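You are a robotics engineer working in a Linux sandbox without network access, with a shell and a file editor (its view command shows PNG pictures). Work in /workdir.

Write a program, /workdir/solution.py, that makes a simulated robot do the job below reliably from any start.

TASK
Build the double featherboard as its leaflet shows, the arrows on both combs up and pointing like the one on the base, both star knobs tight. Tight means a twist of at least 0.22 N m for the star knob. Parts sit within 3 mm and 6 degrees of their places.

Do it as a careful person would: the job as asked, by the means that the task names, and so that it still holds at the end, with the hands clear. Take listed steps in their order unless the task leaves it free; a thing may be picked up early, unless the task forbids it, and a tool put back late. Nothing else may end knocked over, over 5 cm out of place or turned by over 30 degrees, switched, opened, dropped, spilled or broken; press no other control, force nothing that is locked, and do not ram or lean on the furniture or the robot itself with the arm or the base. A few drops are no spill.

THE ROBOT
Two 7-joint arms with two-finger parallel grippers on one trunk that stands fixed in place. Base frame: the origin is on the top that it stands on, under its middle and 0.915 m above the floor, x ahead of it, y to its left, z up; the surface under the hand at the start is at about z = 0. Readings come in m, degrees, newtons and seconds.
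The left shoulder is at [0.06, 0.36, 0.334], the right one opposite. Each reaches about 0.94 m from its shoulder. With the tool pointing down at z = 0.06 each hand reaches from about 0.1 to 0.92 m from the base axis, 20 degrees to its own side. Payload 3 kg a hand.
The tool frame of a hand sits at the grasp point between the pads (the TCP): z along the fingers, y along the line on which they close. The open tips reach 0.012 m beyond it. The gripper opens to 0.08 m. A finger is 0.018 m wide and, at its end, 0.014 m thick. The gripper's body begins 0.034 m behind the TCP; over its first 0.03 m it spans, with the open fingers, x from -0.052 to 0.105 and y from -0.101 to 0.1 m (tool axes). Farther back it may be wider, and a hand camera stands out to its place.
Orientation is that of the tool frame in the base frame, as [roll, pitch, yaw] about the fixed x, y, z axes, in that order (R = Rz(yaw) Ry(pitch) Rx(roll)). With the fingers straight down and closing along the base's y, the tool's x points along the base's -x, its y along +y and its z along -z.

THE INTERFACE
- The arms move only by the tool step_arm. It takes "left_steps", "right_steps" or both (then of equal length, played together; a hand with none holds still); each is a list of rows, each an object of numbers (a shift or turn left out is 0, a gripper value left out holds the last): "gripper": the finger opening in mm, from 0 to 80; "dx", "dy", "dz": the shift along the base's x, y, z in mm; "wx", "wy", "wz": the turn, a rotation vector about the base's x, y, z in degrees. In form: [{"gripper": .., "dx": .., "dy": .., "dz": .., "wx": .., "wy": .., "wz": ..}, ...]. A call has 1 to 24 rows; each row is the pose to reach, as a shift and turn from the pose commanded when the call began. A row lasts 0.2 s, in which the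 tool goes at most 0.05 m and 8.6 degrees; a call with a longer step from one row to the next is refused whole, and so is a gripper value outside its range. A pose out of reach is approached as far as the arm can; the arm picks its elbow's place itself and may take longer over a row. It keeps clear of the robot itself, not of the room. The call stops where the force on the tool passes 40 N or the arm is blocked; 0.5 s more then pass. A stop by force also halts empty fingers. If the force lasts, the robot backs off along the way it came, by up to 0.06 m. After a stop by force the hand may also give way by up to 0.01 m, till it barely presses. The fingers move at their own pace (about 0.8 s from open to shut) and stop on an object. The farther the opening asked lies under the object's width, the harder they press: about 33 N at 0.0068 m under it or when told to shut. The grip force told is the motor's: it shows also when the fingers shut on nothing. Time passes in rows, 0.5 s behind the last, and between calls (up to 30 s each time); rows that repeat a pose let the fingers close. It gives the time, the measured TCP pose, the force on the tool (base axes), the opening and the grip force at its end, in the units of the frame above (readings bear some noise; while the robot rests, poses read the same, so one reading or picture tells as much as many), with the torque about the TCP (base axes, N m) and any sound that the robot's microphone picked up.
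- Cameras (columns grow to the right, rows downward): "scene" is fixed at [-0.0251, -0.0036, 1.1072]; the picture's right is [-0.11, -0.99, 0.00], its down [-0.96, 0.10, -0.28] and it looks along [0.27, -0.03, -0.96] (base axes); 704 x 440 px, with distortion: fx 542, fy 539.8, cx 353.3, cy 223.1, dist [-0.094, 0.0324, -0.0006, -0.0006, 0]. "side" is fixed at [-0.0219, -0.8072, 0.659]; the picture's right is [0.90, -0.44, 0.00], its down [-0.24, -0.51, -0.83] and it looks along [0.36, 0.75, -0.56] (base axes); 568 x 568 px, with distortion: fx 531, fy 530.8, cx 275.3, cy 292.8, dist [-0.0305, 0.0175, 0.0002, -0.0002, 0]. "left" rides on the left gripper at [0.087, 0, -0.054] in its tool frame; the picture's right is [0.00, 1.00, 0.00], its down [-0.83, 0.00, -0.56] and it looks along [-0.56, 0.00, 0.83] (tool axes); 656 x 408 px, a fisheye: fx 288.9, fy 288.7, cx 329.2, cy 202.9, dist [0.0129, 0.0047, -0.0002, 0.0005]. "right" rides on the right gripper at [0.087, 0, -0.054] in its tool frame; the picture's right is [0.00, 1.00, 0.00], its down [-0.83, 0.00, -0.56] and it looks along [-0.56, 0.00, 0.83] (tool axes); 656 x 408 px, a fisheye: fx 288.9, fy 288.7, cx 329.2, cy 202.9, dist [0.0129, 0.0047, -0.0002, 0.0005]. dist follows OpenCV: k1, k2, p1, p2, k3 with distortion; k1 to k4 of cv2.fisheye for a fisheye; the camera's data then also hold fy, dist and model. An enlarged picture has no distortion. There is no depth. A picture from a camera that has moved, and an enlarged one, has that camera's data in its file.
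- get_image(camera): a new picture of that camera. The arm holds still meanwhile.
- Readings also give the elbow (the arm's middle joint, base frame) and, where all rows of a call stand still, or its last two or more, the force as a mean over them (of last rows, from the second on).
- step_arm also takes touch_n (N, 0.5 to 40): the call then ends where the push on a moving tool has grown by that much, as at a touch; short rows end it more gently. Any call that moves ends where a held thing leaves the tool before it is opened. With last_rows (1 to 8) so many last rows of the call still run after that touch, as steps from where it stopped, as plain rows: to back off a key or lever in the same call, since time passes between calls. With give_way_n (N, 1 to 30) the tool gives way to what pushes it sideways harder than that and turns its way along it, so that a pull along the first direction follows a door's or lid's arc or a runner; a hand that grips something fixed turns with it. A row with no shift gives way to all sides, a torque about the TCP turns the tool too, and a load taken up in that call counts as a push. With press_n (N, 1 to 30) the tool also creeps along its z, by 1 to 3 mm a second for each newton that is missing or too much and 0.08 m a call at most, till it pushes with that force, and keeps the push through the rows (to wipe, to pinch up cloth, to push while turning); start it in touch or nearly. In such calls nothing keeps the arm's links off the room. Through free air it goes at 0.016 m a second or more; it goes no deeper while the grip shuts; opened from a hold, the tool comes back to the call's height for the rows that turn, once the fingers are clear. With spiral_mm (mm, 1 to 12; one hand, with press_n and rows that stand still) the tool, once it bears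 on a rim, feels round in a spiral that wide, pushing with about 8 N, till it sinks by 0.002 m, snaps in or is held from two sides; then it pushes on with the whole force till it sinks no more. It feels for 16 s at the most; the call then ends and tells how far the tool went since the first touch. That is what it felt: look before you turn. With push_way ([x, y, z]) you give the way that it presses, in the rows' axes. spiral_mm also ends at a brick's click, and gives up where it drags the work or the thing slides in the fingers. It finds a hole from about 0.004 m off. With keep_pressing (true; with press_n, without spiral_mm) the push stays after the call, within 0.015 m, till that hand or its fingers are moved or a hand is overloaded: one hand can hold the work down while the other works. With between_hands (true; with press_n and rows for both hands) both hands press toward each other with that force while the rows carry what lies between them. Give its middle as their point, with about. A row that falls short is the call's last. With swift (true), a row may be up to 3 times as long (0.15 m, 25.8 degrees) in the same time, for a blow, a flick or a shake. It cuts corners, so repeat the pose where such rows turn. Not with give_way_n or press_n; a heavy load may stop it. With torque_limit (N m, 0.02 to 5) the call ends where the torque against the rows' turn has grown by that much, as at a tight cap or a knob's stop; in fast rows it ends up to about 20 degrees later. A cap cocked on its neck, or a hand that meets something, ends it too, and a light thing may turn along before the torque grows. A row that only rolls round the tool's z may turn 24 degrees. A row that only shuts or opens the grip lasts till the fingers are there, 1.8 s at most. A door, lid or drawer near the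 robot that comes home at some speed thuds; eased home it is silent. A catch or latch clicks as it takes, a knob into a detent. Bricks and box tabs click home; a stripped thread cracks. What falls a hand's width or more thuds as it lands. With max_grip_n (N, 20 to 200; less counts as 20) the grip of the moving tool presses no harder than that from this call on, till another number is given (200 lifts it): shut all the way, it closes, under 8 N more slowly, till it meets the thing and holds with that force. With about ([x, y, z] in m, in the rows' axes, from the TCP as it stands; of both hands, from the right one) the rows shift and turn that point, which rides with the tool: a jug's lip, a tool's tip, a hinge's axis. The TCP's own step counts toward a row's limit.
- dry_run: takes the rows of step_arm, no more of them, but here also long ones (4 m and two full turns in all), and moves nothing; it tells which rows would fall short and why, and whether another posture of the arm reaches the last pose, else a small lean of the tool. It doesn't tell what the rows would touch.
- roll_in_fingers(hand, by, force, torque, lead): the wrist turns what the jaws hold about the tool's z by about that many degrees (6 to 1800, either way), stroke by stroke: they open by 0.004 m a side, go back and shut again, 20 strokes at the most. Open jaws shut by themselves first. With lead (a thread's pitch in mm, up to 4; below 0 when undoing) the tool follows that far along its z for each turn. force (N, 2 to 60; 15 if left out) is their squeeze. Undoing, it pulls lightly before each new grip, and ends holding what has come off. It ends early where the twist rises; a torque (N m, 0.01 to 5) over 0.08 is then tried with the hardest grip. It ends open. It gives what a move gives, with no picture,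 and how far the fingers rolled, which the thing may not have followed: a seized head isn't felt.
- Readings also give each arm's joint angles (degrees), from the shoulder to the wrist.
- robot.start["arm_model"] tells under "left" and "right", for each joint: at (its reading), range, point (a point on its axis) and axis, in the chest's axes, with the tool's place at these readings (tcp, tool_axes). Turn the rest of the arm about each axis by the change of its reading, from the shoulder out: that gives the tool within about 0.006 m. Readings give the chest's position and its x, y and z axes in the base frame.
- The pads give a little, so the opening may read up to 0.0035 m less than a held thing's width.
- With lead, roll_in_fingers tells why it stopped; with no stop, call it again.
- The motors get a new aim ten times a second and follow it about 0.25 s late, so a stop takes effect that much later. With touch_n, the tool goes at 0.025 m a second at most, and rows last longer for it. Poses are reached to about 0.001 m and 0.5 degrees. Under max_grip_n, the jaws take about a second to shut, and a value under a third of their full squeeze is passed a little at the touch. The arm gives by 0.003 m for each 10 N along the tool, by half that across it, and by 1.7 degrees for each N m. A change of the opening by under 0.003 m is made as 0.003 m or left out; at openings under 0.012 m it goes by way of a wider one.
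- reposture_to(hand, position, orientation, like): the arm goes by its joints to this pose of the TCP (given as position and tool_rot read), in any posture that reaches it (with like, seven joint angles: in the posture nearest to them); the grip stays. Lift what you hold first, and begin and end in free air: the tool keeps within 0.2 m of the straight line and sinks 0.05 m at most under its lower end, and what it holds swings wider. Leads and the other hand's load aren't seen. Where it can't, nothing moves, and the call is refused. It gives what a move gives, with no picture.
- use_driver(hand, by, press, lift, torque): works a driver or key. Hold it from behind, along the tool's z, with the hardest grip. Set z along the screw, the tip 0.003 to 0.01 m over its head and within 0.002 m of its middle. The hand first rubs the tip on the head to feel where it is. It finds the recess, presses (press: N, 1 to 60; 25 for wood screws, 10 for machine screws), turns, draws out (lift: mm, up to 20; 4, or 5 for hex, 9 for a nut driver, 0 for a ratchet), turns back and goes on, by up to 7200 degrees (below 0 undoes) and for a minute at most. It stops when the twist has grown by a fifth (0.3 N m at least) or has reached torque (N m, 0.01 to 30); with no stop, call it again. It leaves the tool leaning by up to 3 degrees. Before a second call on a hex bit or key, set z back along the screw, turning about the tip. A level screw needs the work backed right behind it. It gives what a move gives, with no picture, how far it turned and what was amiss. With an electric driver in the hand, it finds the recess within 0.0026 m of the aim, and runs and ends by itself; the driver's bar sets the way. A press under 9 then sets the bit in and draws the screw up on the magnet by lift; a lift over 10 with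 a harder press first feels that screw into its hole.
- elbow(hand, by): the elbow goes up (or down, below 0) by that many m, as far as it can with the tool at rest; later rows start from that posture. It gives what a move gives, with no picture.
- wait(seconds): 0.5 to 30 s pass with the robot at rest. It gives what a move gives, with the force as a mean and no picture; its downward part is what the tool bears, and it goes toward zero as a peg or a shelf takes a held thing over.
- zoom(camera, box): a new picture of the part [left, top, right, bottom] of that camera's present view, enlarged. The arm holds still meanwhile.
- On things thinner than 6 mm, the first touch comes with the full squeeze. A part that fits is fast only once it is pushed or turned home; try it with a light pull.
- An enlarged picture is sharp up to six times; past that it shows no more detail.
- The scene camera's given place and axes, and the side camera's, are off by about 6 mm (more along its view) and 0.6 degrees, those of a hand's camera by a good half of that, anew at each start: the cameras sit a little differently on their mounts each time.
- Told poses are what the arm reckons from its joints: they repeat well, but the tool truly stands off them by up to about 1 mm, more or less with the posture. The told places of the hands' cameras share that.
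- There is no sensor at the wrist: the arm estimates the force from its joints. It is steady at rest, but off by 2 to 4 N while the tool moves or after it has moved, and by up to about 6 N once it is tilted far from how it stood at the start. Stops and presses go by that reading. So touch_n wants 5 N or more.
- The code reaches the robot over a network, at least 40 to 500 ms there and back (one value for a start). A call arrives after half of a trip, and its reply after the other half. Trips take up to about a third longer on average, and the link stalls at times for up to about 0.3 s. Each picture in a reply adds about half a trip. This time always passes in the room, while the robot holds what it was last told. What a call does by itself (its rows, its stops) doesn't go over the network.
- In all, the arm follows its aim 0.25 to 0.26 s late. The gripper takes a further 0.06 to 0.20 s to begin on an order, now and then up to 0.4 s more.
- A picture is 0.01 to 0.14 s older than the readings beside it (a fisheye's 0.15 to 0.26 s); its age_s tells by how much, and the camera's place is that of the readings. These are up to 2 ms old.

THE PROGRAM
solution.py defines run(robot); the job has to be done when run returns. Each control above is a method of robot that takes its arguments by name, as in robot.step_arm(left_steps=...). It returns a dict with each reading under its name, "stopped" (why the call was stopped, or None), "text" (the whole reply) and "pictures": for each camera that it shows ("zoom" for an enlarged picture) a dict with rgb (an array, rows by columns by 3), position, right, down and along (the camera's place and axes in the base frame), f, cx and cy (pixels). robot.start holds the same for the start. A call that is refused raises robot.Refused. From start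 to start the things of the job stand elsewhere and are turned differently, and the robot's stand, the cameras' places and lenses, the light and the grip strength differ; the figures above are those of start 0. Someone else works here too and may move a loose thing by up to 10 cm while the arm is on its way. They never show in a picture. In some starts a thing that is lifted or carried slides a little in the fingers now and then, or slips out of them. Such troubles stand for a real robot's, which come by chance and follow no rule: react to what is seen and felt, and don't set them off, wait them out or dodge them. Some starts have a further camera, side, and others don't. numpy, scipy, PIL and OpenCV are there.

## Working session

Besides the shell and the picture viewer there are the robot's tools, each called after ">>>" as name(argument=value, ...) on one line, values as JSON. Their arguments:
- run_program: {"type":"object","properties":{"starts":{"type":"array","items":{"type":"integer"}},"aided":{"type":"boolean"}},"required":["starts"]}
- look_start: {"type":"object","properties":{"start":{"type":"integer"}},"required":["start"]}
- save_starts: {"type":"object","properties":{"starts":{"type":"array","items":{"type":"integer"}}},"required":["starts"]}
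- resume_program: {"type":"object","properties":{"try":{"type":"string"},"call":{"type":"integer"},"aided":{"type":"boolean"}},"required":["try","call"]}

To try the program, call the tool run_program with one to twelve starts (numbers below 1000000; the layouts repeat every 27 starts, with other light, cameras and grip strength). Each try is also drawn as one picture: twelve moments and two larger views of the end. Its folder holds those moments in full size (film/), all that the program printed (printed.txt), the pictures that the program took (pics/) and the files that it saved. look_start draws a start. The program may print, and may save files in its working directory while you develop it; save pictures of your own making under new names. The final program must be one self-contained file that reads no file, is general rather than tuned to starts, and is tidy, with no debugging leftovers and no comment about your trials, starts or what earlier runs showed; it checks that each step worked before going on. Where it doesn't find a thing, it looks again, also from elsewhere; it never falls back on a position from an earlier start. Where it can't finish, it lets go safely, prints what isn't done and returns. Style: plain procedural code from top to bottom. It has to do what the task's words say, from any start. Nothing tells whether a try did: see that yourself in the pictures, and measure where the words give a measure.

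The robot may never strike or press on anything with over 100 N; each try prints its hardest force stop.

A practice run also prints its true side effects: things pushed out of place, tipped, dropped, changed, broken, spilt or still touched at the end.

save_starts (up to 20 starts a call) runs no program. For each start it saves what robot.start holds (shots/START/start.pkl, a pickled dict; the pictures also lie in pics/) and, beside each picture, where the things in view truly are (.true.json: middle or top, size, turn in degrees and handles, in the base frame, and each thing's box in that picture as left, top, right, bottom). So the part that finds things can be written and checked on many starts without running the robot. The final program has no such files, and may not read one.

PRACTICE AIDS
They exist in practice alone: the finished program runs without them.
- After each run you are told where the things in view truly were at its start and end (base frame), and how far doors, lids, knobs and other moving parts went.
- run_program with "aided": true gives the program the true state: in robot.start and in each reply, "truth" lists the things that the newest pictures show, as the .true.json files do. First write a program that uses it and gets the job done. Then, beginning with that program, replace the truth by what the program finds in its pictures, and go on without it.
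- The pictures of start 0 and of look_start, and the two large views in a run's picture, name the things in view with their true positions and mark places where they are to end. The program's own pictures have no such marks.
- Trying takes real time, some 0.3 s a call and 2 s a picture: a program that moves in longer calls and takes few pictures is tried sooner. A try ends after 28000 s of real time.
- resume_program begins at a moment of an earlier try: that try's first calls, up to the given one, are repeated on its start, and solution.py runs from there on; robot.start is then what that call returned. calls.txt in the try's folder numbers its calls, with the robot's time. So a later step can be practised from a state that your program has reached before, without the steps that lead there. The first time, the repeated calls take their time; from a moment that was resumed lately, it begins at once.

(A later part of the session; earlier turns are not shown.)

```bash
cd /workdir; python3 - <<'E'
import pickle, json, glob
import numpy as np, cv2
for i in range(27):
    s=pickle.load(open(f'shots/{i}/start.pkl','rb'))
    th={}
    allt=[]
    for f in glob.glob(f'shots/{i}/pics/*.true.json'):
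        for t in json.load(open(f))['things']:
            k=(t['name'],tuple(t['centre']))
            th[k]=t
    print('== start',i,list(s['pictures']), s['left_position'],s['left_tool_rot'],s['right_position'],s['right_tool_rot'], np.round(s['pictures']['scene']['position'],2))
    for k in sorted(th):
        t=th[k]
        if any(w in t['name'] for w in ['comb','spacer','washer','knob','base','kit board','featherboard leaflet']):
            print('   ',t['name'],t['centre'],t.get('size'),t.get('yaw'),t.get('tilt'))
    print('    others:',[(t['name'],t['centre']) for t in th.values() if not any(w in t['name'] for w in ['comb','spacer','washer','knob','base','kit board','featherboard leaflet'])])
E
```

```text
== start 0 ['scene', 'right', 'left', 'side'] [0.5875, -0.0189, 0.3166] [180.0, 0.0, 180.0] [0.4434, -0.4318, 0.3632] [-180.0, 0.0, 180.0] [-0.03 -0.    1.11]
    aluminium spacer [0.311, -0.369, 0.022] [0.022, 0.022, 0.02] -108.0 0
    aluminium spacer [0.45, -0.34, 0.022] [0.022, 0.022, 0.02] -113.0 0
    blue kit board [0.36, 0.0, 0.01] [0.76, 0.31, 0.02] -90.0 0
    brass washer [0.27, -0.235, 0.021] [0.024, 0.024, 0.002] 180.0 0
    brass washer [0.36, -0.235, 0.021] [0.024, 0.024, 0.002] 180.0 0
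    featherboard base [0.287, 0.0, 0.051] [0.17, 0.074, 0.079] -90.0 0
    featherboard leaflet [0.638, 0.24, 0.133] [0.42, 0.193, 0.265] -91.0 0
    maple featherboard comb [0.285, 0.234, 0.027] [0.152, 0.056, 0.014] -90.0 0
    maple featherboard comb [0.415, 0.234, 0.027] [0.152, 0.056, 0.014] -90.0 180
    star knob [0.211, -0.208, 0.024] [0.036, 0.039, 0.024] -163.0 0
    star knob [0.367, -0.086, 0.024] [0.036, 0.039, 0.024] 94.0 0
    others: [('trivet leaflet', [0.631, -0.2, 0.133]), ('fixings box latch', [0.464, -0.691, 0.141]), ('ear defenders', [0.58, -0.516, 0.041]), ('steel bench weight', [0.32, -0.641, 0.101]), ('dowel box lid', [0.32, -0.641, 0.068])]
== start 1 ['scene', 'right', 'left', 'side'] [0.6524, 0.1217, 0.3237] [180.0, 0.0, -180.0] [0.4734, -0.288, 0.2664] [-180.0, 0.0, 179.9] [0.   0.07 1.04]
    aluminium spacer [0.211, -0.323, 0.022] [0.022, 0.022, 0.02] -127.0 0
    aluminium spacer [0.463, -0.011, 0.022] [0.022, 0.022, 0.02] 173.0 0
    blue kit board [0.36, 0.0, 0.01] [0.76, 0.31, 0.02] -90.0 0
    brass washer [0.27, -0.235, 0.021] [0.024, 0.024, 0.002] -180.0 0
    brass washer [0.36, -0.235, 0.021] [0.024, 0.024, 0.002] -180.0 0
    featherboard base [0.287, 0.0, 0.051] [0.17, 0.074, 0.079] -90.0 0
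    featherboard leaflet [0.631, 0.24, 0.133] [0.42, 0.193, 0.265] -90.0 0
    maple featherboard comb [0.285, 0.234, 0.027] [0.152, 0.056, 0.014] -90.0 0
    maple featherboard comb [0.415, 0.234, 0.027] [0.152, 0.056, 0.014] -90.0 180
    star knob [0.364, -0.393, 0.012] [0.036, 0.039, 0.024] 167.0 3
    star knob [0.453, -0.073, 0.024] [0.036, 0.039, 0.024] -97.0 0
    others: [('trivet leaflet', [0.631, -0.2, 0.133]), ('ear defenders', [0.58, -0.516, 0.041]), ('steel bench weight', [0.32, -0.641, 0.101]), ('fixings box latch', [0.464, -0.691, 0.141]), ('dowel box lid', [0.32, -0.641, 0.068])]
== start 2 ['scene', 'right', 'left', 'side'] [0.5157, 0.1824, 0.285] [-180.0, 0.0, 180.0] [0.6191, -0.3214, 0.2836] [179.9, -0.1, 179.9] [-0.1  -0.01  0.89]
    aluminium spacer [0.379, 0.124, 0.022] [0.022, 0.022, 0.02] 119.0 0
    aluminium spacer [0.488, 0.09, 0.022] [0.022, 0.022, 0.02] -10.0 0
    blue kit board [0.36, 0.0, 0.01] [0.76, 0.31, 0.02] -90.0 0
    brass washer [0.27, -0.235, 0.021] [0.024, 0.024, 0.002] 180.0 0
    brass washer [0.36, -0.235, 0.021] [0.024, 0.024, 0.002] 180.0 0
    featherboard base [0.287, 0.0, 0.051] [0.17, 0.074, 0.079] -90.0 0
    featherboard leaflet [0.631, 0.24, 0.133] [0.42, 0.193, 0.265] -90.0 0
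    maple featherboard comb [0.285, 0.234, 0.027] [0.152, 0.056, 0.014] -90.0 0
    maple featherboard comb [0.415, 0.234, 0.027] [0.152, 0.056, 0.014] -90.0 180
    star knob [0.304, -0.286, 0.024] [0.036, 0.039, 0.024] -104.0 0
    star knob [0.419, -0.235, 0.024] [0.036, 0.039, 0.024] -52.0 0
    others: [('trivet leaflet', [0.631, -0.2, 0.133]), ('ear defenders', [0.58, -0.516, 0.041]), ('fixings box latch', [0.464, -0.691, 0.141])]
== start 3 ['scene', 'right', 'left', 'side'] [0.5549, 0.075, 0.3571] [-180.0, 0.0, -180.0] [0.5472, -0.4246, 0.2576] [180.0, 0.0, 180.0] [-0.07 -0.12  1.09]
    aluminium spacer [0.169, 0.116, 0.022] [0.022, 0.022, 0.02] -87.0 0
    aluminium spacer [0.332, -0.081, 0.022] [0.022, 0.022, 0.02] 117.0 0
    brass washer [0.22, -0.185, 0.021] [0.024, 0.024, 0.002] 180.0 0
    brass washer [0.31, -0.185, 0.021] [0.024, 0.024, 0.002] 180.0 0
    featherboard leaflet [0.581, 0.29, 0.133] [0.42, 0.193, 0.265] -90.0 0
    maple featherboard comb [0.235, 0.284, 0.027] [0.152, 0.056, 0.014] -90.0 0
    maple featherboard comb [0.365, 0.284, 0.027] [0.152, 0.056, 0.014] -90.0 180
    star knob [0.266, -0.37, 0.018] [0.036, 0.039, 0.024] 76.0 90
    star knob [0.384, -0.023, 0.024] [0.036, 0.039, 0.024] -150.0 0
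    others: [('ear defenders', [0.53, -0.466, 0.041]), ('fixings box latch', [0.414, -0.641, 0.141]), ('hinge', [0.48, -0.695, 0.093]), ('trivet leaflet', [0.581, -0.15, 0.133]), ('dowel box lid', [0.27, -0.591, 0.068]), ('fixings box lid', [0.48, -0.791, 0.15]), ('dowel box', [0.27, -0.591, 0.03])]
== start 4 ['scene', 'right', 'left', 'side'] [0.465, 0.311, 0.3245] [-179.9, 0.0, -180.0] [0.5515, -0.0963, 0.3047] [-180.0, 0.0, -180.0] [-0.01  0.03  1.01]
    aluminium spacer [0.332, 0.082, 0.022] [0.022, 0.022, 0.02] -38.0 0
    aluminium spacer [0.338, 0.028, 0.022] [0.022, 0.022, 0.02] 109.0 0
    blue kit board [0.31, 0.1, 0.01] [0.76, 0.31, 0.02] -90.0 0
    brass washer [0.22, -0.135, 0.021] [0.024, 0.024, 0.002] 180.0 0
    brass washer [0.31, -0.135, 0.021] [0.024, 0.024, 0.002] 180.0 0
    featherboard base [0.237, 0.1, 0.051] [0.17, 0.074, 0.079] -90.0 0
    featherboard leaflet [0.584, 0.34, 0.133] [0.42, 0.193, 0.265] -91.0 0
    maple featherboard comb [0.235, 0.334, 0.027] [0.152, 0.056, 0.014] -90.0 0
    maple featherboard comb [0.365, 0.334, 0.027] [0.152, 0.056, 0.014] -90.0 180
    star knob [0.184, -0.055, 0.024] [0.036, 0.039, 0.024] -38.0 0
    star knob [0.372, -0.037, 0.024] [0.036, 0.039, 0.024] 39.0 0
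    others: [('trivet leaflet', [0.581, -0.1, 0.133]), ('ear defenders', [0.53, -0.416, 0.041])]
== start 5 ['scene', 'right', 'left', 'side'] [0.5536, 0.0837, 0.3566] [-180.0, 0.0, -180.0] [0.4668, -0.3681, 0.3109] [-179.9, -0.1, -179.9] [ 0.01 -0.05  1.09]
    aluminium spacer [0.313, -0.287, 0.022] [0.022, 0.022, 0.02] 113.0 0
    aluminium spacer [0.455, -0.032, 0.022] [0.022, 0.022, 0.02] 143.0 0
    brass washer [0.22, -0.185, 0.021] [0.024, 0.024, 0.002] 180.0 0
    brass washer [0.31, -0.185, 0.021] [0.024, 0.024, 0.002] 180.0 0
    featherboard leaflet [0.581, 0.29, 0.133] [0.42, 0.193, 0.265] -90.0 0
    maple featherboard comb [0.235, 0.284, 0.027] [0.152, 0.056, 0.014] -90.0 0
    maple featherboard comb [0.365, 0.284, 0.027] [0.152, 0.056, 0.014] -90.0 180
    star knob [0.393, -0.298, 0.024] [0.036, 0.039, 0.024] 76.0 0
    star knob [0.446, -0.088, 0.024] [0.036, 0.039, 0.024] -107.0 0
    others: [('ear defenders', [0.53, -0.466, 0.041]), ('fixings box latch', [0.414, -0.641, 0.141]), ('trivet leaflet', [0.581, -0.15, 0.133]), ('steel bench weight', [0.27, -0.591, 0.101]), ('dowel box lid', [0.27, -0.591, 0.068]), ('hinge', [0.48, -0.695, 0.093]), ('dowel box', [0.27, -0.591, 0.03])]
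== start 6 ['scene', 'right', 'left', 'side'] [0.5176, 0.1663, 0.2821] [180.0, 0.0, -180.0] [0.5682, -0.3183, 0.3095] [-180.0, 0.0, -179.9] [0.08 0.16 1.08]
    aluminium spacer [0.335, -0.404, 0.011] [0.022, 0.022, 0.02] -175.0 90
    aluminium spacer [0.414, 0.112, 0.022] [0.022, 0.022, 0.02] -52.0 0
    blue kit board [0.36, 0.0, 0.01] [0.76, 0.31, 0.02] -90.0 0
    brass washer [0.27, -0.235, 0.021] [0.024, 0.024, 0.002] 180.0 0
    brass washer [0.36, -0.235, 0.021] [0.024, 0.024, 0.002] 180.0 0
    featherboard base [0.287, 0.0, 0.051] [0.17, 0.074, 0.079] -90.0 0
    featherboard leaflet [0.631, 0.245, 0.133] [0.42, 0.193, 0.265] -89.0 0
    maple featherboard comb [0.285, 0.234, 0.027] [0.152, 0.056, 0.014] -90.0 0
    maple featherboard comb [0.415, 0.234, 0.027] [0.152, 0.056, 0.014] -90.0 180
    star knob [0.241, -0.317, 0.024] [0.036, 0.039, 0.024] 80.0 0
    star knob [0.431, -0.274, 0.024] [0.036, 0.039, 0.024] 50.0 0
    others: [('trivet leaflet', [0.631, -0.2, 0.133]), ('ear defenders', [0.58, -0.516, 0.041]), ('fixings box latch', [0.464, -0.691, 0.141])]
== start 7 ['scene', 'right', 'left', 'side'] [0.5647, 0.341, 0.2681] [180.0, 0.0, 180.0] [0.4801, -0.073, 0.3582] [-180.0, 0.0, -180.0] [ 0.06 -0.03  1.11]
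    aluminium spacer [0.319, -0.016, 0.022] [0.022, 0.022, 0.02] 31.0 0
    aluminium spacer [0.325, 0.229, 0.022] [0.022, 0.022, 0.02] 37.0 0
    blue kit board [0.36, 0.1, 0.01] [0.76, 0.31, 0.02] -90.0 0
    brass washer [0.27, -0.135, 0.021] [0.024, 0.024, 0.002] 180.0 0
    brass washer [0.36, -0.135, 0.021] [0.024, 0.024, 0.002] 180.0 0
    featherboard base [0.287, 0.1, 0.051] [0.17, 0.074, 0.079] -90.0 0
    featherboard leaflet [0.638, 0.361, 0.133] [0.42, 0.193, 0.265] -91.0 0
    maple featherboard comb [0.285, 0.334, 0.027] [0.152, 0.056, 0.014] -90.0 0
    maple featherboard comb [0.415, 0.334, 0.027] [0.152, 0.056, 0.014] -90.0 180
    star knob [0.239, -0.27, 0.024] [0.036, 0.039, 0.024] -1.0 0
    star knob [0.433, 0.012, 0.024] [0.036, 0.039, 0.024] 38.0 0
    others: [('trivet leaflet', [0.631, -0.1, 0.133])]
== start 8 ['scene', 'right', 'left', 'side'] [0.4544, 0.2698, 0.3613] [180.0, -0.1, -180.0] [0.6239, -0.2591, 0.3013] [180.0, 0.0, -180.0] [ 0.01 -0.06  1.08]
    aluminium spacer [0.188, -0.127, 0.011] [0.022, 0.022, 0.02] 90.0 90
    aluminium spacer [0.193, 0.099, 0.01] [0.022, 0.022, 0.02] -54.0 0
    blue kit board [0.36, 0.05, 0.01] [0.76, 0.31, 0.02] -90.0 0
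    brass washer [0.27, -0.185, 0.021] [0.024, 0.024, 0.002] -180.0 0
    brass washer [0.36, -0.185, 0.021] [0.024, 0.024, 0.002] -180.0 0
    featherboard base [0.287, 0.05, 0.051] [0.17, 0.074, 0.079] -90.0 0
    featherboard leaflet [0.631, 0.29, 0.133] [0.42, 0.193, 0.265] -90.0 0
    maple featherboard comb [0.285, 0.284, 0.027] [0.152, 0.056, 0.014] -90.0 0
    maple featherboard comb [0.415, 0.284, 0.027] [0.152, 0.056, 0.014] -90.0 180
    star knob [0.424, -0.113, 0.024] [0.036, 0.039, 0.024] 62.0 0
    star knob [0.452, -0.039, 0.024] [0.036, 0.039, 0.024] 97.0 0
    others: [('trivet leaflet', [0.631, -0.15, 0.133]), ('ear defenders', [0.58, -0.466, 0.041]), ('fixings box latch', [0.464, -0.641, 0.141])]
== start 9 ['scene', 'right', 'left', 'side'] [0.5345, 0.3136, 0.2654] [180.0, 0.0, -180.0] [0.6145, -0.1504, 0.3095] [-180.0, 0.0, 180.0] [-0.08 -0.39  0.9 ]
    aluminium spacer [0.162, 0.237, 0.022] [0.022, 0.022, 0.02] 18.0 0
    aluminium spacer [0.419, 0.208, 0.022] [0.022, 0.022, 0.02] 130.0 0
    blue kit board [0.31, 0.1, 0.01] [0.76, 0.31, 0.02] -90.0 0
    brass washer [0.22, -0.135, 0.021] [0.024, 0.024, 0.002] 180.0 0
    brass washer [0.31, -0.135, 0.021] [0.024, 0.024, 0.002] 180.0 0
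    featherboard base [0.237, 0.1, 0.051] [0.17, 0.074, 0.079] -90.0 0
    featherboard leaflet [0.581, 0.34, 0.133] [0.42, 0.193, 0.265] -90.0 0
    maple featherboard comb [0.235, 0.334, 0.027] [0.152, 0.056, 0.014] -90.0 0
    maple featherboard comb [0.365, 0.334, 0.027] [0.152, 0.056, 0.014] -90.0 180
    star knob [0.349, -0.274, 0.024] [0.036, 0.039, 0.024] -2.0 0
    star knob [0.37, -0.157, 0.024] [0.036, 0.039, 0.024] -123.0 0
    others: [('trivet leaflet', [0.581, -0.1, 0.133]), ('ear defenders', [0.53, -0.416, 0.041])]
== start 10 ['scene', 'right', 'left', 'side'] [0.4928, 0.3755, 0.292] [-180.0, 0.1, 180.0] [0.6485, -0.1062, 0.2702] [-180.0, 0.0, -180.0] [ 0.54 -0.04  1.09]
    aluminium spacer [0.206, -0.199, 0.022] [0.022, 0.022, 0.02] -157.0 0
    aluminium spacer [0.494, 0.226, 0.022] [0.022, 0.022, 0.02] 54.0 0
    blue kit board [0.36, 0.15, 0.01] [0.76, 0.31, 0.02] -90.0 0
    brass washer [0.27, -0.085, 0.021] [0.024, 0.024, 0.002] -180.0 0
    brass washer [0.36, -0.085, 0.021] [0.024, 0.024, 0.002] -180.0 0
    featherboard base [0.287, 0.15, 0.051] [0.17, 0.074, 0.079] -90.0 0
    featherboard leaflet [0.641, 0.418, 0.133] [0.42, 0.193, 0.265] -90.0 0
    maple featherboard comb [0.285, 0.384, 0.027] [0.152, 0.056, 0.014] -90.0 0
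    maple featherboard comb [0.415, 0.384, 0.027] [0.152, 0.056, 0.014] -90.0 180
    star knob [0.174, 0.039, 0.018] [0.036, 0.039, 0.024] 102.0 90
    star knob [0.26, -0.179, 0.024] [0.036, 0.039, 0.024] 57.0 0
    others: [('trivet leaflet', [0.631, -0.05, 0.133]), ('ear defenders', [0.58, -0.366, 0.041])]
== start 11 ['scene', 'right', 'left', 'side'] [0.5393, 0.1488, 0.2868] [180.0, -0.1, 180.0] [0.4232, -0.3055, 0.2797] [-179.9, 0.0, -180.0] [-0.1  -0.01  0.88]
    aluminium spacer [0.274, -0.406, 0.011] [0.022, 0.022, 0.02] -179.0 90
    aluminium spacer [0.379, -0.243, 0.022] [0.022, 0.022, 0.02] -41.0 0
    blue kit board [0.31, 0.0, 0.01] [0.76, 0.31, 0.02] -90.0 0
    brass washer [0.22, -0.235, 0.021] [0.024, 0.024, 0.002] 180.0 0
    brass washer [0.31, -0.235, 0.021] [0.024, 0.024, 0.002] 180.0 0
    featherboard base [0.237, 0.0, 0.051] [0.17, 0.074, 0.079] -90.0 0
    featherboard leaflet [0.587, 0.238, 0.133] [0.42, 0.193, 0.265] -89.0 0
    maple featherboard comb [0.235, 0.234, 0.027] [0.152, 0.056, 0.014] -90.0 0
    maple featherboard comb [0.365, 0.234, 0.027] [0.152, 0.056, 0.014] -90.0 180
    star knob [0.219, -0.319, 0.024] [0.036, 0.039, 0.024] -1.0 0
    star knob [0.403, -0.083, 0.024] [0.036, 0.039, 0.024] 144.0 0
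    others: [('trivet leaflet', [0.581, -0.2, 0.133]), ('ear defenders', [0.53, -0.516, 0.041]), ('steel bench weight', [0.27, -0.641, 0.101]), ('fixings box latch', [0.414, -0.691, 0.141]), ('dowel box lid', [0.27, -0.641, 0.068])]
== start 12 ['scene', 'right', 'left', 'side'] [0.5133, 0.4331, 0.2692] [180.0, 0.0, 180.0] [0.5531, -0.086, 0.2745] [180.0, 0.0, -180.0] [-0.09  0.13  1.08]
    aluminium spacer [0.215, 0.165, 0.022] [0.022, 0.022, 0.02] -5.0 0
    aluminium spacer [0.306, -0.054, 0.022] [0.022, 0.022, 0.02] 155.0 0
    blue kit board [0.36, 0.1, 0.01] [0.76, 0.31, 0.02] -90.0 0
    brass washer [0.27, -0.135, 0.021] [0.024, 0.024, 0.002] 180.0 0
    brass washer [0.36, -0.135, 0.021] [0.024, 0.024, 0.002] 180.0 0
    featherboard base [0.287, 0.1, 0.051] [0.17, 0.074, 0.079] -90.0 0
    featherboard leaflet [0.634, 0.34, 0.133] [0.42, 0.193, 0.265] -90.0 0
    maple featherboard comb [0.285, 0.334, 0.027] [0.152, 0.056, 0.014] -90.0 0
    maple featherboard comb [0.415, 0.334, 0.027] [0.152, 0.056, 0.014] -90.0 180
    star knob [0.298, -0.294, 0.012] [0.036, 0.039, 0.024] -100.0 2
    star knob [0.394, -0.003, 0.024] [0.036, 0.039, 0.024] 92.0 0
    others: [('trivet leaflet', [0.631, -0.1, 0.133]), ('ear defenders', [0.58, -0.416, 0.041])]
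== start 13 ['scene', 'right', 'left', 'side'] [0.4848, -0.0202, 0.3305] [180.0, 0.0, -180.0] [0.4428, -0.4953, 0.2979] [180.0, 0.0, -179.9] [-0.11 -0.06  1.1 ]
    aluminium spacer [0.382, 0.007, 0.022] [0.022, 0.022, 0.02] 180.0 0
    aluminium spacer [0.417, -0.213, 0.022] [0.022, 0.022, 0.02] -131.0 0
    blue kit board [0.31, -0.05, 0.01] [0.76, 0.31, 0.02] -90.0 0
    brass washer [0.22, -0.285, 0.021] [0.024, 0.024, 0.002] 180.0 0
    brass washer [0.31, -0.285, 0.021] [0.024, 0.024, 0.002] 180.0 0
    featherboard leaflet [0.588, 0.218, 0.133] [0.42, 0.193, 0.265] -89.0 0
    maple featherboard comb [0.235, 0.184, 0.027] [0.152, 0.056, 0.014] -90.0 0
    maple featherboard comb [0.365, 0.184, 0.027] [0.152, 0.056, 0.014] -90.0 180
    star knob [0.173, -0.443, 0.012] [0.036, 0.039, 0.024] -128.0 3
    star knob [0.223, -0.197, 0.024] [0.036, 0.039, 0.024] -121.0 0
    others: [('ear defenders', [0.53, -0.566, 0.041]), ('fixings box latch', [0.414, -0.741, 0.141]), ('steel bench weight', [0.27, -0.691, 0.101]), ('dowel box lid', [0.27, -0.691, 0.068]), ('trivet leaflet', [0.581, -0.25, 0.133]), ('hinge', [0.48, -0.795, 0.093])]
== start 14 ['scene', 'right', 'left', 'side'] [0.4747, 0.2885, 0.2984] [-180.0, 0.1, -179.9] [0.6139, -0.1172, 0.337] [-180.0, 0.0, -179.9] [-0.14 -0.36  0.91]
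    aluminium spacer [0.36, 0.001, 0.022] [0.022, 0.022, 0.02] -44.0 0
    aluminium spacer [0.403, 0.172, 0.022] [0.022, 0.022, 0.02] -148.0 0
    blue kit board [0.36, 0.05, 0.01] [0.76, 0.31, 0.02] -90.0 0
    brass washer [0.27, -0.185, 0.021] [0.024, 0.024, 0.002] -180.0 0
    brass washer [0.36, -0.185, 0.021] [0.024, 0.024, 0.002] -180.0 0
    featherboard base [0.287, 0.05, 0.051] [0.17, 0.074, 0.079] -90.0 0
    featherboard leaflet [0.631, 0.29, 0.133] [0.42, 0.193, 0.265] -90.0 0
    maple featherboard comb [0.285, 0.284, 0.027] [0.152, 0.056, 0.014] -90.0 0
    maple featherboard comb [0.415, 0.284, 0.027] [0.152, 0.056, 0.014] -90.0 180
    star knob [0.191, -0.131, 0.012] [0.036, 0.039, 0.024] -88.0 2
    star knob [0.23, -0.307, 0.024] [0.036, 0.039, 0.024] 118.0 0
    others: [('trivet leaflet', [0.631, -0.15, 0.133])]
== start 15 ['scene', 'right', 'left', 'side'] [0.529, 0.3133, 0.334] [-180.0, 0.0, 180.0] [0.5873, -0.2222, 0.2785] [-180.0, 0.0, 180.0] [-0.06  0.08  1.07]
    aluminium spacer [0.193, -0.214, 0.01] [0.022, 0.022, 0.02] -56.0 0
    aluminium spacer [0.394, -0.271, 0.022] [0.022, 0.022, 0.02] -165.0 0
    blue kit board [0.36, 0.1, 0.01] [0.76, 0.31, 0.02] -90.0 0
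    brass washer [0.27, -0.135, 0.021] [0.024, 0.024, 0.002] 180.0 0
    brass washer [0.36, -0.135, 0.021] [0.024, 0.024, 0.002] 180.0 0
    featherboard base [0.287, 0.1, 0.051] [0.17, 0.074, 0.079] -90.0 0
    featherboard leaflet [0.635, 0.341, 0.133] [0.42, 0.193, 0.265] -91.0 0
    maple featherboard comb [0.285, 0.334, 0.027] [0.152, 0.056, 0.014] -90.0 0
    maple featherboard comb [0.415, 0.334, 0.027] [0.152, 0.056, 0.014] -90.0 180
    star knob [0.414, -0.006, 0.024] [0.036, 0.039, 0.024] -28.0 0
    star knob [0.431, -0.095, 0.024] [0.036, 0.039, 0.024] -166.0 0
    others: [('trivet leaflet', [0.631, -0.1, 0.133]), ('ear defenders', [0.58, -0.416, 0.041]), ('fixings box latch', [0.464, -0.591, 0.141])]
== start 16 ['scene', 'right', 'left', 'side'] [0.4652, 0.2543, 0.3069] [180.0, 0.0, 180.0] [0.5768, -0.213, 0.3419] [-180.0, -0.1, -180.0] [-0.09 -0.    0.89]
    aluminium spacer [0.322, -0.063, 0.022] [0.022, 0.022, 0.02] -60.0 0
    aluminium spacer [0.393, -0.301, 0.011] [0.022, 0.022, 0.02] 180.0 90
    blue kit board [0.36, 0.1, 0.01] [0.76, 0.31, 0.02] -90.0 0
    brass washer [0.27, -0.135, 0.021] [0.024, 0.024, 0.002] 180.0 0
    brass washer [0.36, -0.135, 0.021] [0.024, 0.024, 0.002] 180.0 0
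    featherboard base [0.287, 0.1, 0.051] [0.17, 0.074, 0.079] -90.0 0
    featherboard leaflet [0.637, 0.388, 0.133] [0.42, 0.193, 0.265] -91.0 0
    maple featherboard comb [0.285, 0.334, 0.027] [0.152, 0.056, 0.014] -90.0 0
    maple featherboard comb [0.415, 0.334, 0.027] [0.152, 0.056, 0.014] -90.0 180
    star knob [0.271, -0.292, 0.012] [0.036, 0.039, 0.024] -106.0 3
    star knob [0.437, -0.224, 0.024] [0.036, 0.039, 0.024] -79.0 0
    others: [('trivet leaflet', [0.631, -0.1, 0.133]), ('ear defenders', [0.58, -0.416, 0.041]), ('fixings box latch', [0.464, -0.591, 0.141])]
== start 17 ['scene', 'right', 'left', 'side'] [0.6395, 0.1601, 0.3164] [-180.0, 0.0, -180.0] [0.4664, -0.303, 0.2841] [-180.0, 0.0, 180.0] [-0.12 -0.1   1.4 ]
    aluminium spacer [0.322, -0.246, 0.022] [0.022, 0.022, 0.02] -171.0 0
    aluminium spacer [0.421, -0.354, 0.011] [0.022, 0.022, 0.02] 1.0 90
    blue kit board [0.36, 0.05, 0.01] [0.76, 0.31, 0.02] -90.0 0
    brass washer [0.27, -0.185, 0.021] [0.024, 0.024, 0.002] -180.0 0
    brass washer [0.36, -0.185, 0.021] [0.024, 0.024, 0.002] -180.0 0
    featherboard leaflet [0.631, 0.29, 0.133] [0.42, 0.193, 0.265] -90.0 0
    maple featherboard comb [0.285, 0.284, 0.027] [0.152, 0.056, 0.014] -90.0 0
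    maple featherboard comb [0.415, 0.284, 0.027] [0.152, 0.056, 0.014] -90.0 180
    star knob [0.19, -0.138, 0.015] [0.036, 0.039, 0.024] 109.0 52
    star knob [0.388, -0.039, 0.024] [0.036, 0.039, 0.024] 142.0 0
    others: [('trivet leaflet', [0.631, -0.15, 0.133]), ('ear defenders', [0.58, -0.466, 0.041]), ('fixings box latch', [0.464, -0.641, 0.141]), ('steel bench weight', [0.32, -0.591, 0.101]), ('dowel box lid', [0.32, -0.591, 0.068]), ('dowel box', [0.32, -0.591, 0.03])]
== start 18 ['scene', 'right', 'left', 'side'] [0.5319, 0.2462, 0.2719] [180.0, 0.0, -180.0] [0.456, -0.2361, 0.3511] [180.0, 0.0, 180.0] [-0.06 -0.    1.  ]
    aluminium spacer [0.262, 0.111, 0.022] [0.022, 0.022, 0.02] 3.0 0
    aluminium spacer [0.373, 0.059, 0.022] [0.022, 0.022, 0.02] 21.0 0
    blue kit board [0.31, 0.0, 0.01] [0.76, 0.31, 0.02] -90.0 0
    brass washer [0.22, -0.235, 0.021] [0.024, 0.024, 0.002] 180.0 0
    brass washer [0.31, -0.235, 0.021] [0.024, 0.024, 0.002] 180.0 0
    featherboard leaflet [0.581, 0.24, 0.133] [0.42, 0.193, 0.265] -90.0 0
    maple featherboard comb [0.235, 0.234, 0.027] [0.152, 0.056, 0.014] -90.0 0
    maple featherboard comb [0.365, 0.234, 0.027] [0.152, 0.056, 0.014] -90.0 180
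    star knob [0.329, -0.002, 0.024] [0.036, 0.039, 0.024] -112.0 0
    star knob [0.374, -0.128, 0.024] [0.036, 0.039, 0.024] 174.0 0
    others: [('trivet leaflet', [0.581, -0.2, 0.133]), ('ear defenders', [0.53, -0.516, 0.041])]
== start 19 ['scene', 'right', 'left', 'side'] [0.5301, 0.14, 0.2985] [180.0, 0.0, -179.9] [0.486, -0.2497, 0.3283] [-180.0, 0.0, -180.0] [-0.02  0.09  1.07]
    aluminium spacer [0.357, -0.195, 0.022] [0.022, 0.022, 0.02] 77.0 0
    aluminium spacer [0.416, -0.082, 0.022] [0.022, 0.022, 0.02] -57.0 0
    blue kit board [0.31, 0.05, 0.01] [0.76, 0.31, 0.02] -90.0 0
    brass washer [0.22, -0.185, 0.021] [0.024, 0.024, 0.002] 180.0 0
    brass washer [0.31, -0.185, 0.021] [0.024, 0.024, 0.002] 180.0 0
    featherboard base [0.237, 0.05, 0.051] [0.17, 0.074, 0.079] -90.0 0
    featherboard leaflet [0.588, 0.291, 0.133] [0.42, 0.193, 0.265] -91.0 0
    maple featherboard comb [0.235, 0.284, 0.027] [0.152, 0.056, 0.014] -90.0 0
    maple featherboard comb [0.365, 0.284, 0.027] [0.152, 0.056, 0.014] -90.0 180
    star knob [0.214, -0.078, 0.024] [0.036, 0.039, 0.024] 26.0 0
    star knob [0.398, -0.271, 0.024] [0.036, 0.039, 0.024] 112.0 0
    others: [('trivet leaflet', [0.581, -0.15, 0.133]), ('ear defenders', [0.53, -0.466, 0.041]), ('fixings box latch', [0.414, -0.641, 0.141])]
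== start 20 ['scene', 'right', 'left', 'side'] [0.4836, 0.2903, 0.3455] [180.0, 0.0, 179.9] [0.5693, -0.0957, 0.3116] [-180.0, 0.0, -180.0] [-0.09  0.06  1.07]
    aluminium spacer [0.164, -0.071, 0.022] [0.022, 0.022, 0.02] -31.0 0
    aluminium spacer [0.429, -0.085, 0.022] [0.022, 0.022, 0.02] -52.0 0
    blue kit board [0.31, 0.1, 0.01] [0.76, 0.31, 0.02] -90.0 0
    brass washer [0.22, -0.135, 0.021] [0.024, 0.024, 0.002] 180.0 0
    brass washer [0.31, -0.135, 0.021] [0.024, 0.024, 0.002] 180.0 0
    featherboard base [0.237, 0.1, 0.051] [0.17, 0.074, 0.079] -90.0 0
    featherboard leaflet [0.582, 0.353, 0.133] [0.42, 0.193, 0.265] -90.0 0
    maple featherboard comb [0.235, 0.334, 0.027] [0.152, 0.056, 0.014] -90.0 0
    maple featherboard comb [0.365, 0.334, 0.027] [0.152, 0.056, 0.014] -90.0 180
    star knob [0.24, -0.274, 0.024] [0.036, 0.039, 0.024] 62.0 0
    star knob [0.39, -0.003, 0.024] [0.036, 0.039, 0.024] -178.0 0
    others: [('trivet leaflet', [0.581, -0.1, 0.133]), ('ear defenders', [0.53, -0.416, 0.041])]
== start 21 ['scene', 'right', 'left', 'side'] [0.546, 0.1894, 0.3014] [180.0, 0.1, 179.9] [0.6072, -0.2812, 0.3613] [-180.0, 0.0, 179.9] [-0.1  -0.    0.88]
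    aluminium spacer [0.16, -0.032, 0.022] [0.022, 0.022, 0.02] -111.0 0
    aluminium spacer [0.243, -0.217, 0.022] [0.022, 0.022, 0.02] -166.0 0
    blue kit board [0.31, 0.1, 0.01] [0.76, 0.31, 0.02] -90.0 0
    brass washer [0.22, -0.135, 0.021] [0.024, 0.024, 0.002] 180.0 0
    brass washer [0.31, -0.135, 0.021] [0.024, 0.024, 0.002] 180.0 0
    featherboard base [0.237, 0.1, 0.051] [0.17, 0.074, 0.079] -90.0 0
    featherboard leaflet [0.583, 0.346, 0.133] [0.42, 0.193, 0.265] -88.0 0
    maple featherboard comb [0.235, 0.334, 0.027] [0.152, 0.056, 0.014] -90.0 0
    maple featherboard comb [0.365, 0.334, 0.027] [0.152, 0.056, 0.014] -90.0 180
    star knob [0.375, -0.11, 0.024] [0.036, 0.039, 0.024] 17.0 0
    star knob [0.418, -0.013, 0.024] [0.036, 0.039, 0.024] -64.0 0
    others: [('trivet leaflet', [0.581, -0.1, 0.133]), ('ear defenders', [0.53, -0.416, 0.041]), ('fixings box latch', [0.414, -0.591, 0.141])]
== start 22 ['scene', 'right', 'left', 'side'] [0.6763, 0.0494, 0.2855] [180.0, 0.0, -180.0] [0.4382, -0.3479, 0.3344] [-179.9, -0.1, -179.9] [-0.09 -0.    0.89]
    aluminium spacer [0.186, -0.357, 0.011] [0.022, 0.022, 0.02] 93.0 90
    aluminium spacer [0.416, -0.249, 0.022] [0.022, 0.022, 0.02] 90.0 0
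    blue kit board [0.36, 0.0, 0.01] [0.76, 0.31, 0.02] -90.0 0
    brass washer [0.27, -0.235, 0.021] [0.024, 0.024, 0.002] -180.0 0
    brass washer [0.36, -0.235, 0.021] [0.024, 0.024, 0.002] -180.0 0
    featherboard leaflet [0.633, 0.237, 0.133] [0.42, 0.193, 0.265] -89.0 0
    maple featherboard comb [0.285, 0.234, 0.027] [0.152, 0.056, 0.014] -90.0 0
    maple featherboard comb [0.415, 0.234, 0.027] [0.152, 0.056, 0.014] -90.0 180
    star knob [0.192, -0.162, 0.012] [0.036, 0.039, 0.024] -27.0 3
    star knob [0.288, -0.403, 0.018] [0.036, 0.039, 0.024] -1.0 90
    others: [('trivet leaflet', [0.631, -0.2, 0.133]), ('ear defenders', [0.58, -0.516, 0.041]), ('steel bench weight', [0.32, -0.641, 0.101]), ('fixings box latch', [0.464, -0.691, 0.141]), ('dowel box lid', [0.32, -0.641, 0.068]), ('dowel box', [0.32, -0.641, 0.03])]
== start 23 ['scene', 'right', 'left', 'side'] [0.6511, 0.0205, 0.2836] [180.0, 0.0, 180.0] [0.4366, -0.4799, 0.363] [179.8, 0.0, -180.0] [-0.   -0.07  1.07]
    aluminium spacer [0.183, -0.298, 0.011] [0.022, 0.022, 0.02] 89.0 90
    aluminium spacer [0.389, -0.393, 0.01] [0.022, 0.022, 0.02] 55.0 0
    blue kit board [0.36, 0.0, 0.01] [0.76, 0.31, 0.02] -90.0 0
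    brass washer [0.27, -0.235, 0.021] [0.024, 0.024, 0.002] 180.0 0
    brass washer [0.36, -0.235, 0.021] [0.024, 0.024, 0.002] 180.0 0
    featherboard leaflet [0.63, 0.249, 0.133] [0.42, 0.193, 0.265] -90.0 0
    maple featherboard comb [0.285, 0.234, 0.027] [0.152, 0.056, 0.014] -90.0 0
    maple featherboard comb [0.415, 0.234, 0.027] [0.152, 0.056, 0.014] -90.0 180
    star knob [0.335, -0.302, 0.024] [0.036, 0.039, 0.024] 71.0 0
    star knob [0.44, -0.033, 0.024] [0.036, 0.039, 0.024] 104.0 0
    others: [('trivet leaflet', [0.631, -0.2, 0.133]), ('fixings box latch', [0.464, -0.691, 0.141]), ('steel bench weight', [0.32, -0.641, 0.101]), ('ear defenders', [0.58, -0.516, 0.041]), ('dowel box lid', [0.32, -0.641, 0.068]), ('dowel box', [0.32, -0.641, 0.03])]
== start 24 ['scene', 'right', 'left', 'side'] [0.4787, 0.0774, 0.3637] [-179.9, 0.0, 179.9] [0.5427, -0.3604, 0.3465] [-180.0, 0.0, 180.0] [-0.09 -0.16  1.05]
    aluminium spacer [0.192, -0.107, 0.01] [0.022, 0.022, 0.02] 74.0 0
    aluminium spacer [0.456, -0.117, 0.022] [0.022, 0.022, 0.02] 13.0 0
    blue kit board [0.36, 0.0, 0.01] [0.76, 0.31, 0.02] -90.0 0
    brass washer [0.27, -0.235, 0.021] [0.024, 0.024, 0.002] 180.0 0
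    brass washer [0.36, -0.235, 0.021] [0.024, 0.024, 0.002] 180.0 0
    featherboard base [0.287, 0.0, 0.051] [0.17, 0.074, 0.079] -90.0 0
    featherboard leaflet [0.631, 0.24, 0.133] [0.42, 0.193, 0.265] -90.0 0
    maple featherboard comb [0.285, 0.234, 0.027] [0.152, 0.056, 0.014] -90.0 0
    maple featherboard comb [0.415, 0.234, 0.027] [0.152, 0.056, 0.014] -90.0 180
    star knob [0.207, -0.264, 0.024] [0.036, 0.039, 0.024] 12.0 0
    star knob [0.229, -0.17, 0.024] [0.036, 0.039, 0.024] -164.0 0
    others: [('trivet leaflet', [0.631, -0.2, 0.133]), ('ear defenders', [0.58, -0.516, 0.041]), ('fixings box latch', [0.464, -0.691, 0.141]), ('steel bench weight', [0.32, -0.641, 0.101])]
== start 25 ['scene', 'right', 'left', 'side'] [0.6141, 0.1243, 0.3304] [-179.9, 0.0, -180.0] [0.5774, -0.3372, 0.2638] [-180.0, 0.0, 180.0] [0.04 0.04 1.1 ]
    aluminium spacer [0.144, -0.121, 0.01] [0.022, 0.022, 0.02] 168.0 0
    aluminium spacer [0.441, -0.083, 0.022] [0.022, 0.022, 0.02] -3.0 0
    brass washer [0.22, -0.185, 0.021] [0.024, 0.024, 0.002] 180.0 0
    brass washer [0.31, -0.185, 0.021] [0.024, 0.024, 0.002] 180.0 0
    featherboard leaflet [0.581, 0.29, 0.133] [0.42, 0.193, 0.265] -90.0 0
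    maple featherboard comb [0.235, 0.284, 0.027] [0.152, 0.056, 0.014] -90.0 0
    maple featherboard comb [0.365, 0.284, 0.027] [0.152, 0.056, 0.014] -90.0 180
    star knob [0.282, -0.399, 0.012] [0.036, 0.039, 0.024] 141.0 180
    star knob [0.391, -0.201, 0.024] [0.036, 0.039, 0.024] -29.0 0
    others: [('trivet leaflet', [0.581, -0.15, 0.133]), ('ear defenders', [0.53, -0.466, 0.041]), ('fixings box latch', [0.414, -0.641, 0.141]), ('hinge', [0.48, -0.695, 0.093]), ('steel bench weight', [0.27, -0.591, 0.101]), ('dowel box lid', [0.27, -0.591, 0.068])]
== start 26 ['scene', 'right', 'left', 'side'] [0.5047, 0.1253, 0.3153] [-180.0, 0.0, -180.0] [0.5142, -0.3161, 0.3265] [180.0, 0.0, 180.0] [ 0.01 -0.07  1.05]
    aluminium spacer [0.401, -0.092, 0.022] [0.022, 0.022, 0.02] 145.0 0
    aluminium spacer [0.484, 0.095, 0.022] [0.022, 0.022, 0.02] -78.0 0
    blue kit board [0.36, 0.0, 0.01] [0.76, 0.31, 0.02] -90.0 0
    brass washer [0.27, -0.235, 0.021] [0.024, 0.024, 0.002] 180.0 0
    brass washer [0.36, -0.235, 0.021] [0.024, 0.024, 0.002] 180.0 0
    featherboard base [0.287, 0.0, 0.051] [0.17, 0.074, 0.079] -90.0 0
    featherboard leaflet [0.631, 0.24, 0.133] [0.42, 0.193, 0.265] -90.0 0
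    maple featherboard comb [0.285, 0.234, 0.027] [0.152, 0.056, 0.014] -90.0 0
    maple featherboard comb [0.415, 0.234, 0.027] [0.152, 0.056, 0.014] -90.0 180
    star knob [0.194, -0.174, 0.012] [0.036, 0.039, 0.024] -80.0 3
    star knob [0.458, -0.2, 0.024] [0.036, 0.039, 0.024] 5.0 0
    others: [('trivet leaflet', [0.631, -0.2, 0.133]), ('ear defenders', [0.58, -0.516, 0.041]), ('fixings box latch', [0.464, -0.691, 0.141]), ('steel bench weight', [0.32, -0.641, 0.101])]
```

```bash
cd /workdir; mkdir -p viz; python3 - <<'E'
import pickle, numpy as np, cv2
ims=[]
for i in range(27):
    s=pickle.load(open(f'shots/{i}/start.pkl','rb'))
    im=s['pictures']['scene']['rgb'][:,:,::-1].copy()
    print(i,im.shape,s['pictures']['scene']['f'],s['pictures']['left']['rgb'].shape,s['pictures']['left']['f'],s['pictures']['left']['model'])
    im=cv2.resize(im,(640,400))
    cv2.putText(im,str(i),(5,25),0,0.9,(0,255,255),2)
    ims.append(im)
for k in range(3):
    g=np.vstack([np.hstack(ims[k*9+r*3:k*9+r*3+3]) for r in range(3)])
    cv2.imwrite(f'viz/scenes{k}.png',g)
E
```

```text
0 (440, 704, 3) 542.0 (408, 656, 3) 288.9 fisheye
1 (440, 704, 3) 542.0 (408, 656, 3) 288.9 fisheye
2 (440, 704, 3) 391.6 (408, 656, 3) 288.9 fisheye
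3 (440, 704, 3) 472.2 (408, 656, 3) 288.9 fisheye
4 (440, 704, 3) 467.1 (408, 656, 3) 288.9 fisheye
5 (440, 704, 3) 542.0 (408, 656, 3) 288.9 fisheye
6 (440, 704, 3) 476.5 (408, 656, 3) 288.9 fisheye
7 (440, 704, 3) 453.4 (408, 656, 3) 288.9 fisheye
8 (440, 704, 3) 496.9 (408, 656, 3) 288.9 fisheye
9 (440, 704, 3) 496.3 (408, 656, 3) 288.9 fisheye
10 (440, 704, 3) 489.4 (408, 656, 3) 288.9 fisheye
11 (440, 704, 3) 315.6 (408, 656, 3) 288.9 fisheye
12 (440, 704, 3) 542.0 (408, 656, 3) 288.9 fisheye
13 (440, 704, 3) 542.0 (408, 656, 3) 288.9 fisheye
14 (440, 704, 3) 481.4 (408, 656, 3) 288.9 fisheye
15 (440, 704, 3) 534.6 (408, 656, 3) 288.9 fisheye
16 (440, 704, 3) 341.8 (408, 656, 3) 288.9 fisheye
17 (440, 704, 3) 542.0 (408, 656, 3) 288.9 fisheye
18 (440, 704, 3) 487.6 (408, 656, 3) 288.9 fisheye
19 (440, 704, 3) 542.0 (408, 656, 3) 288.9 fisheye
20 (440, 704, 3) 542.0 (408, 656, 3) 288.9 fisheye
21 (440, 704, 3) 339.8 (408, 656, 3) 288.9 fisheye
22 (440, 704, 3) 357.7 (408, 656, 3) 288.9 fisheye
23 (440, 704, 3) 542.0 (408, 656, 3) 288.9 fisheye
24 (440, 704, 3) 417.8 (408, 656, 3) 288.9 fisheye
25 (440, 704, 3) 542.0 (408, 656, 3) 288.9 fisheye
26 (440, 704, 3) 474.7 (408, 656, 3) 288.9 fisheye
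```

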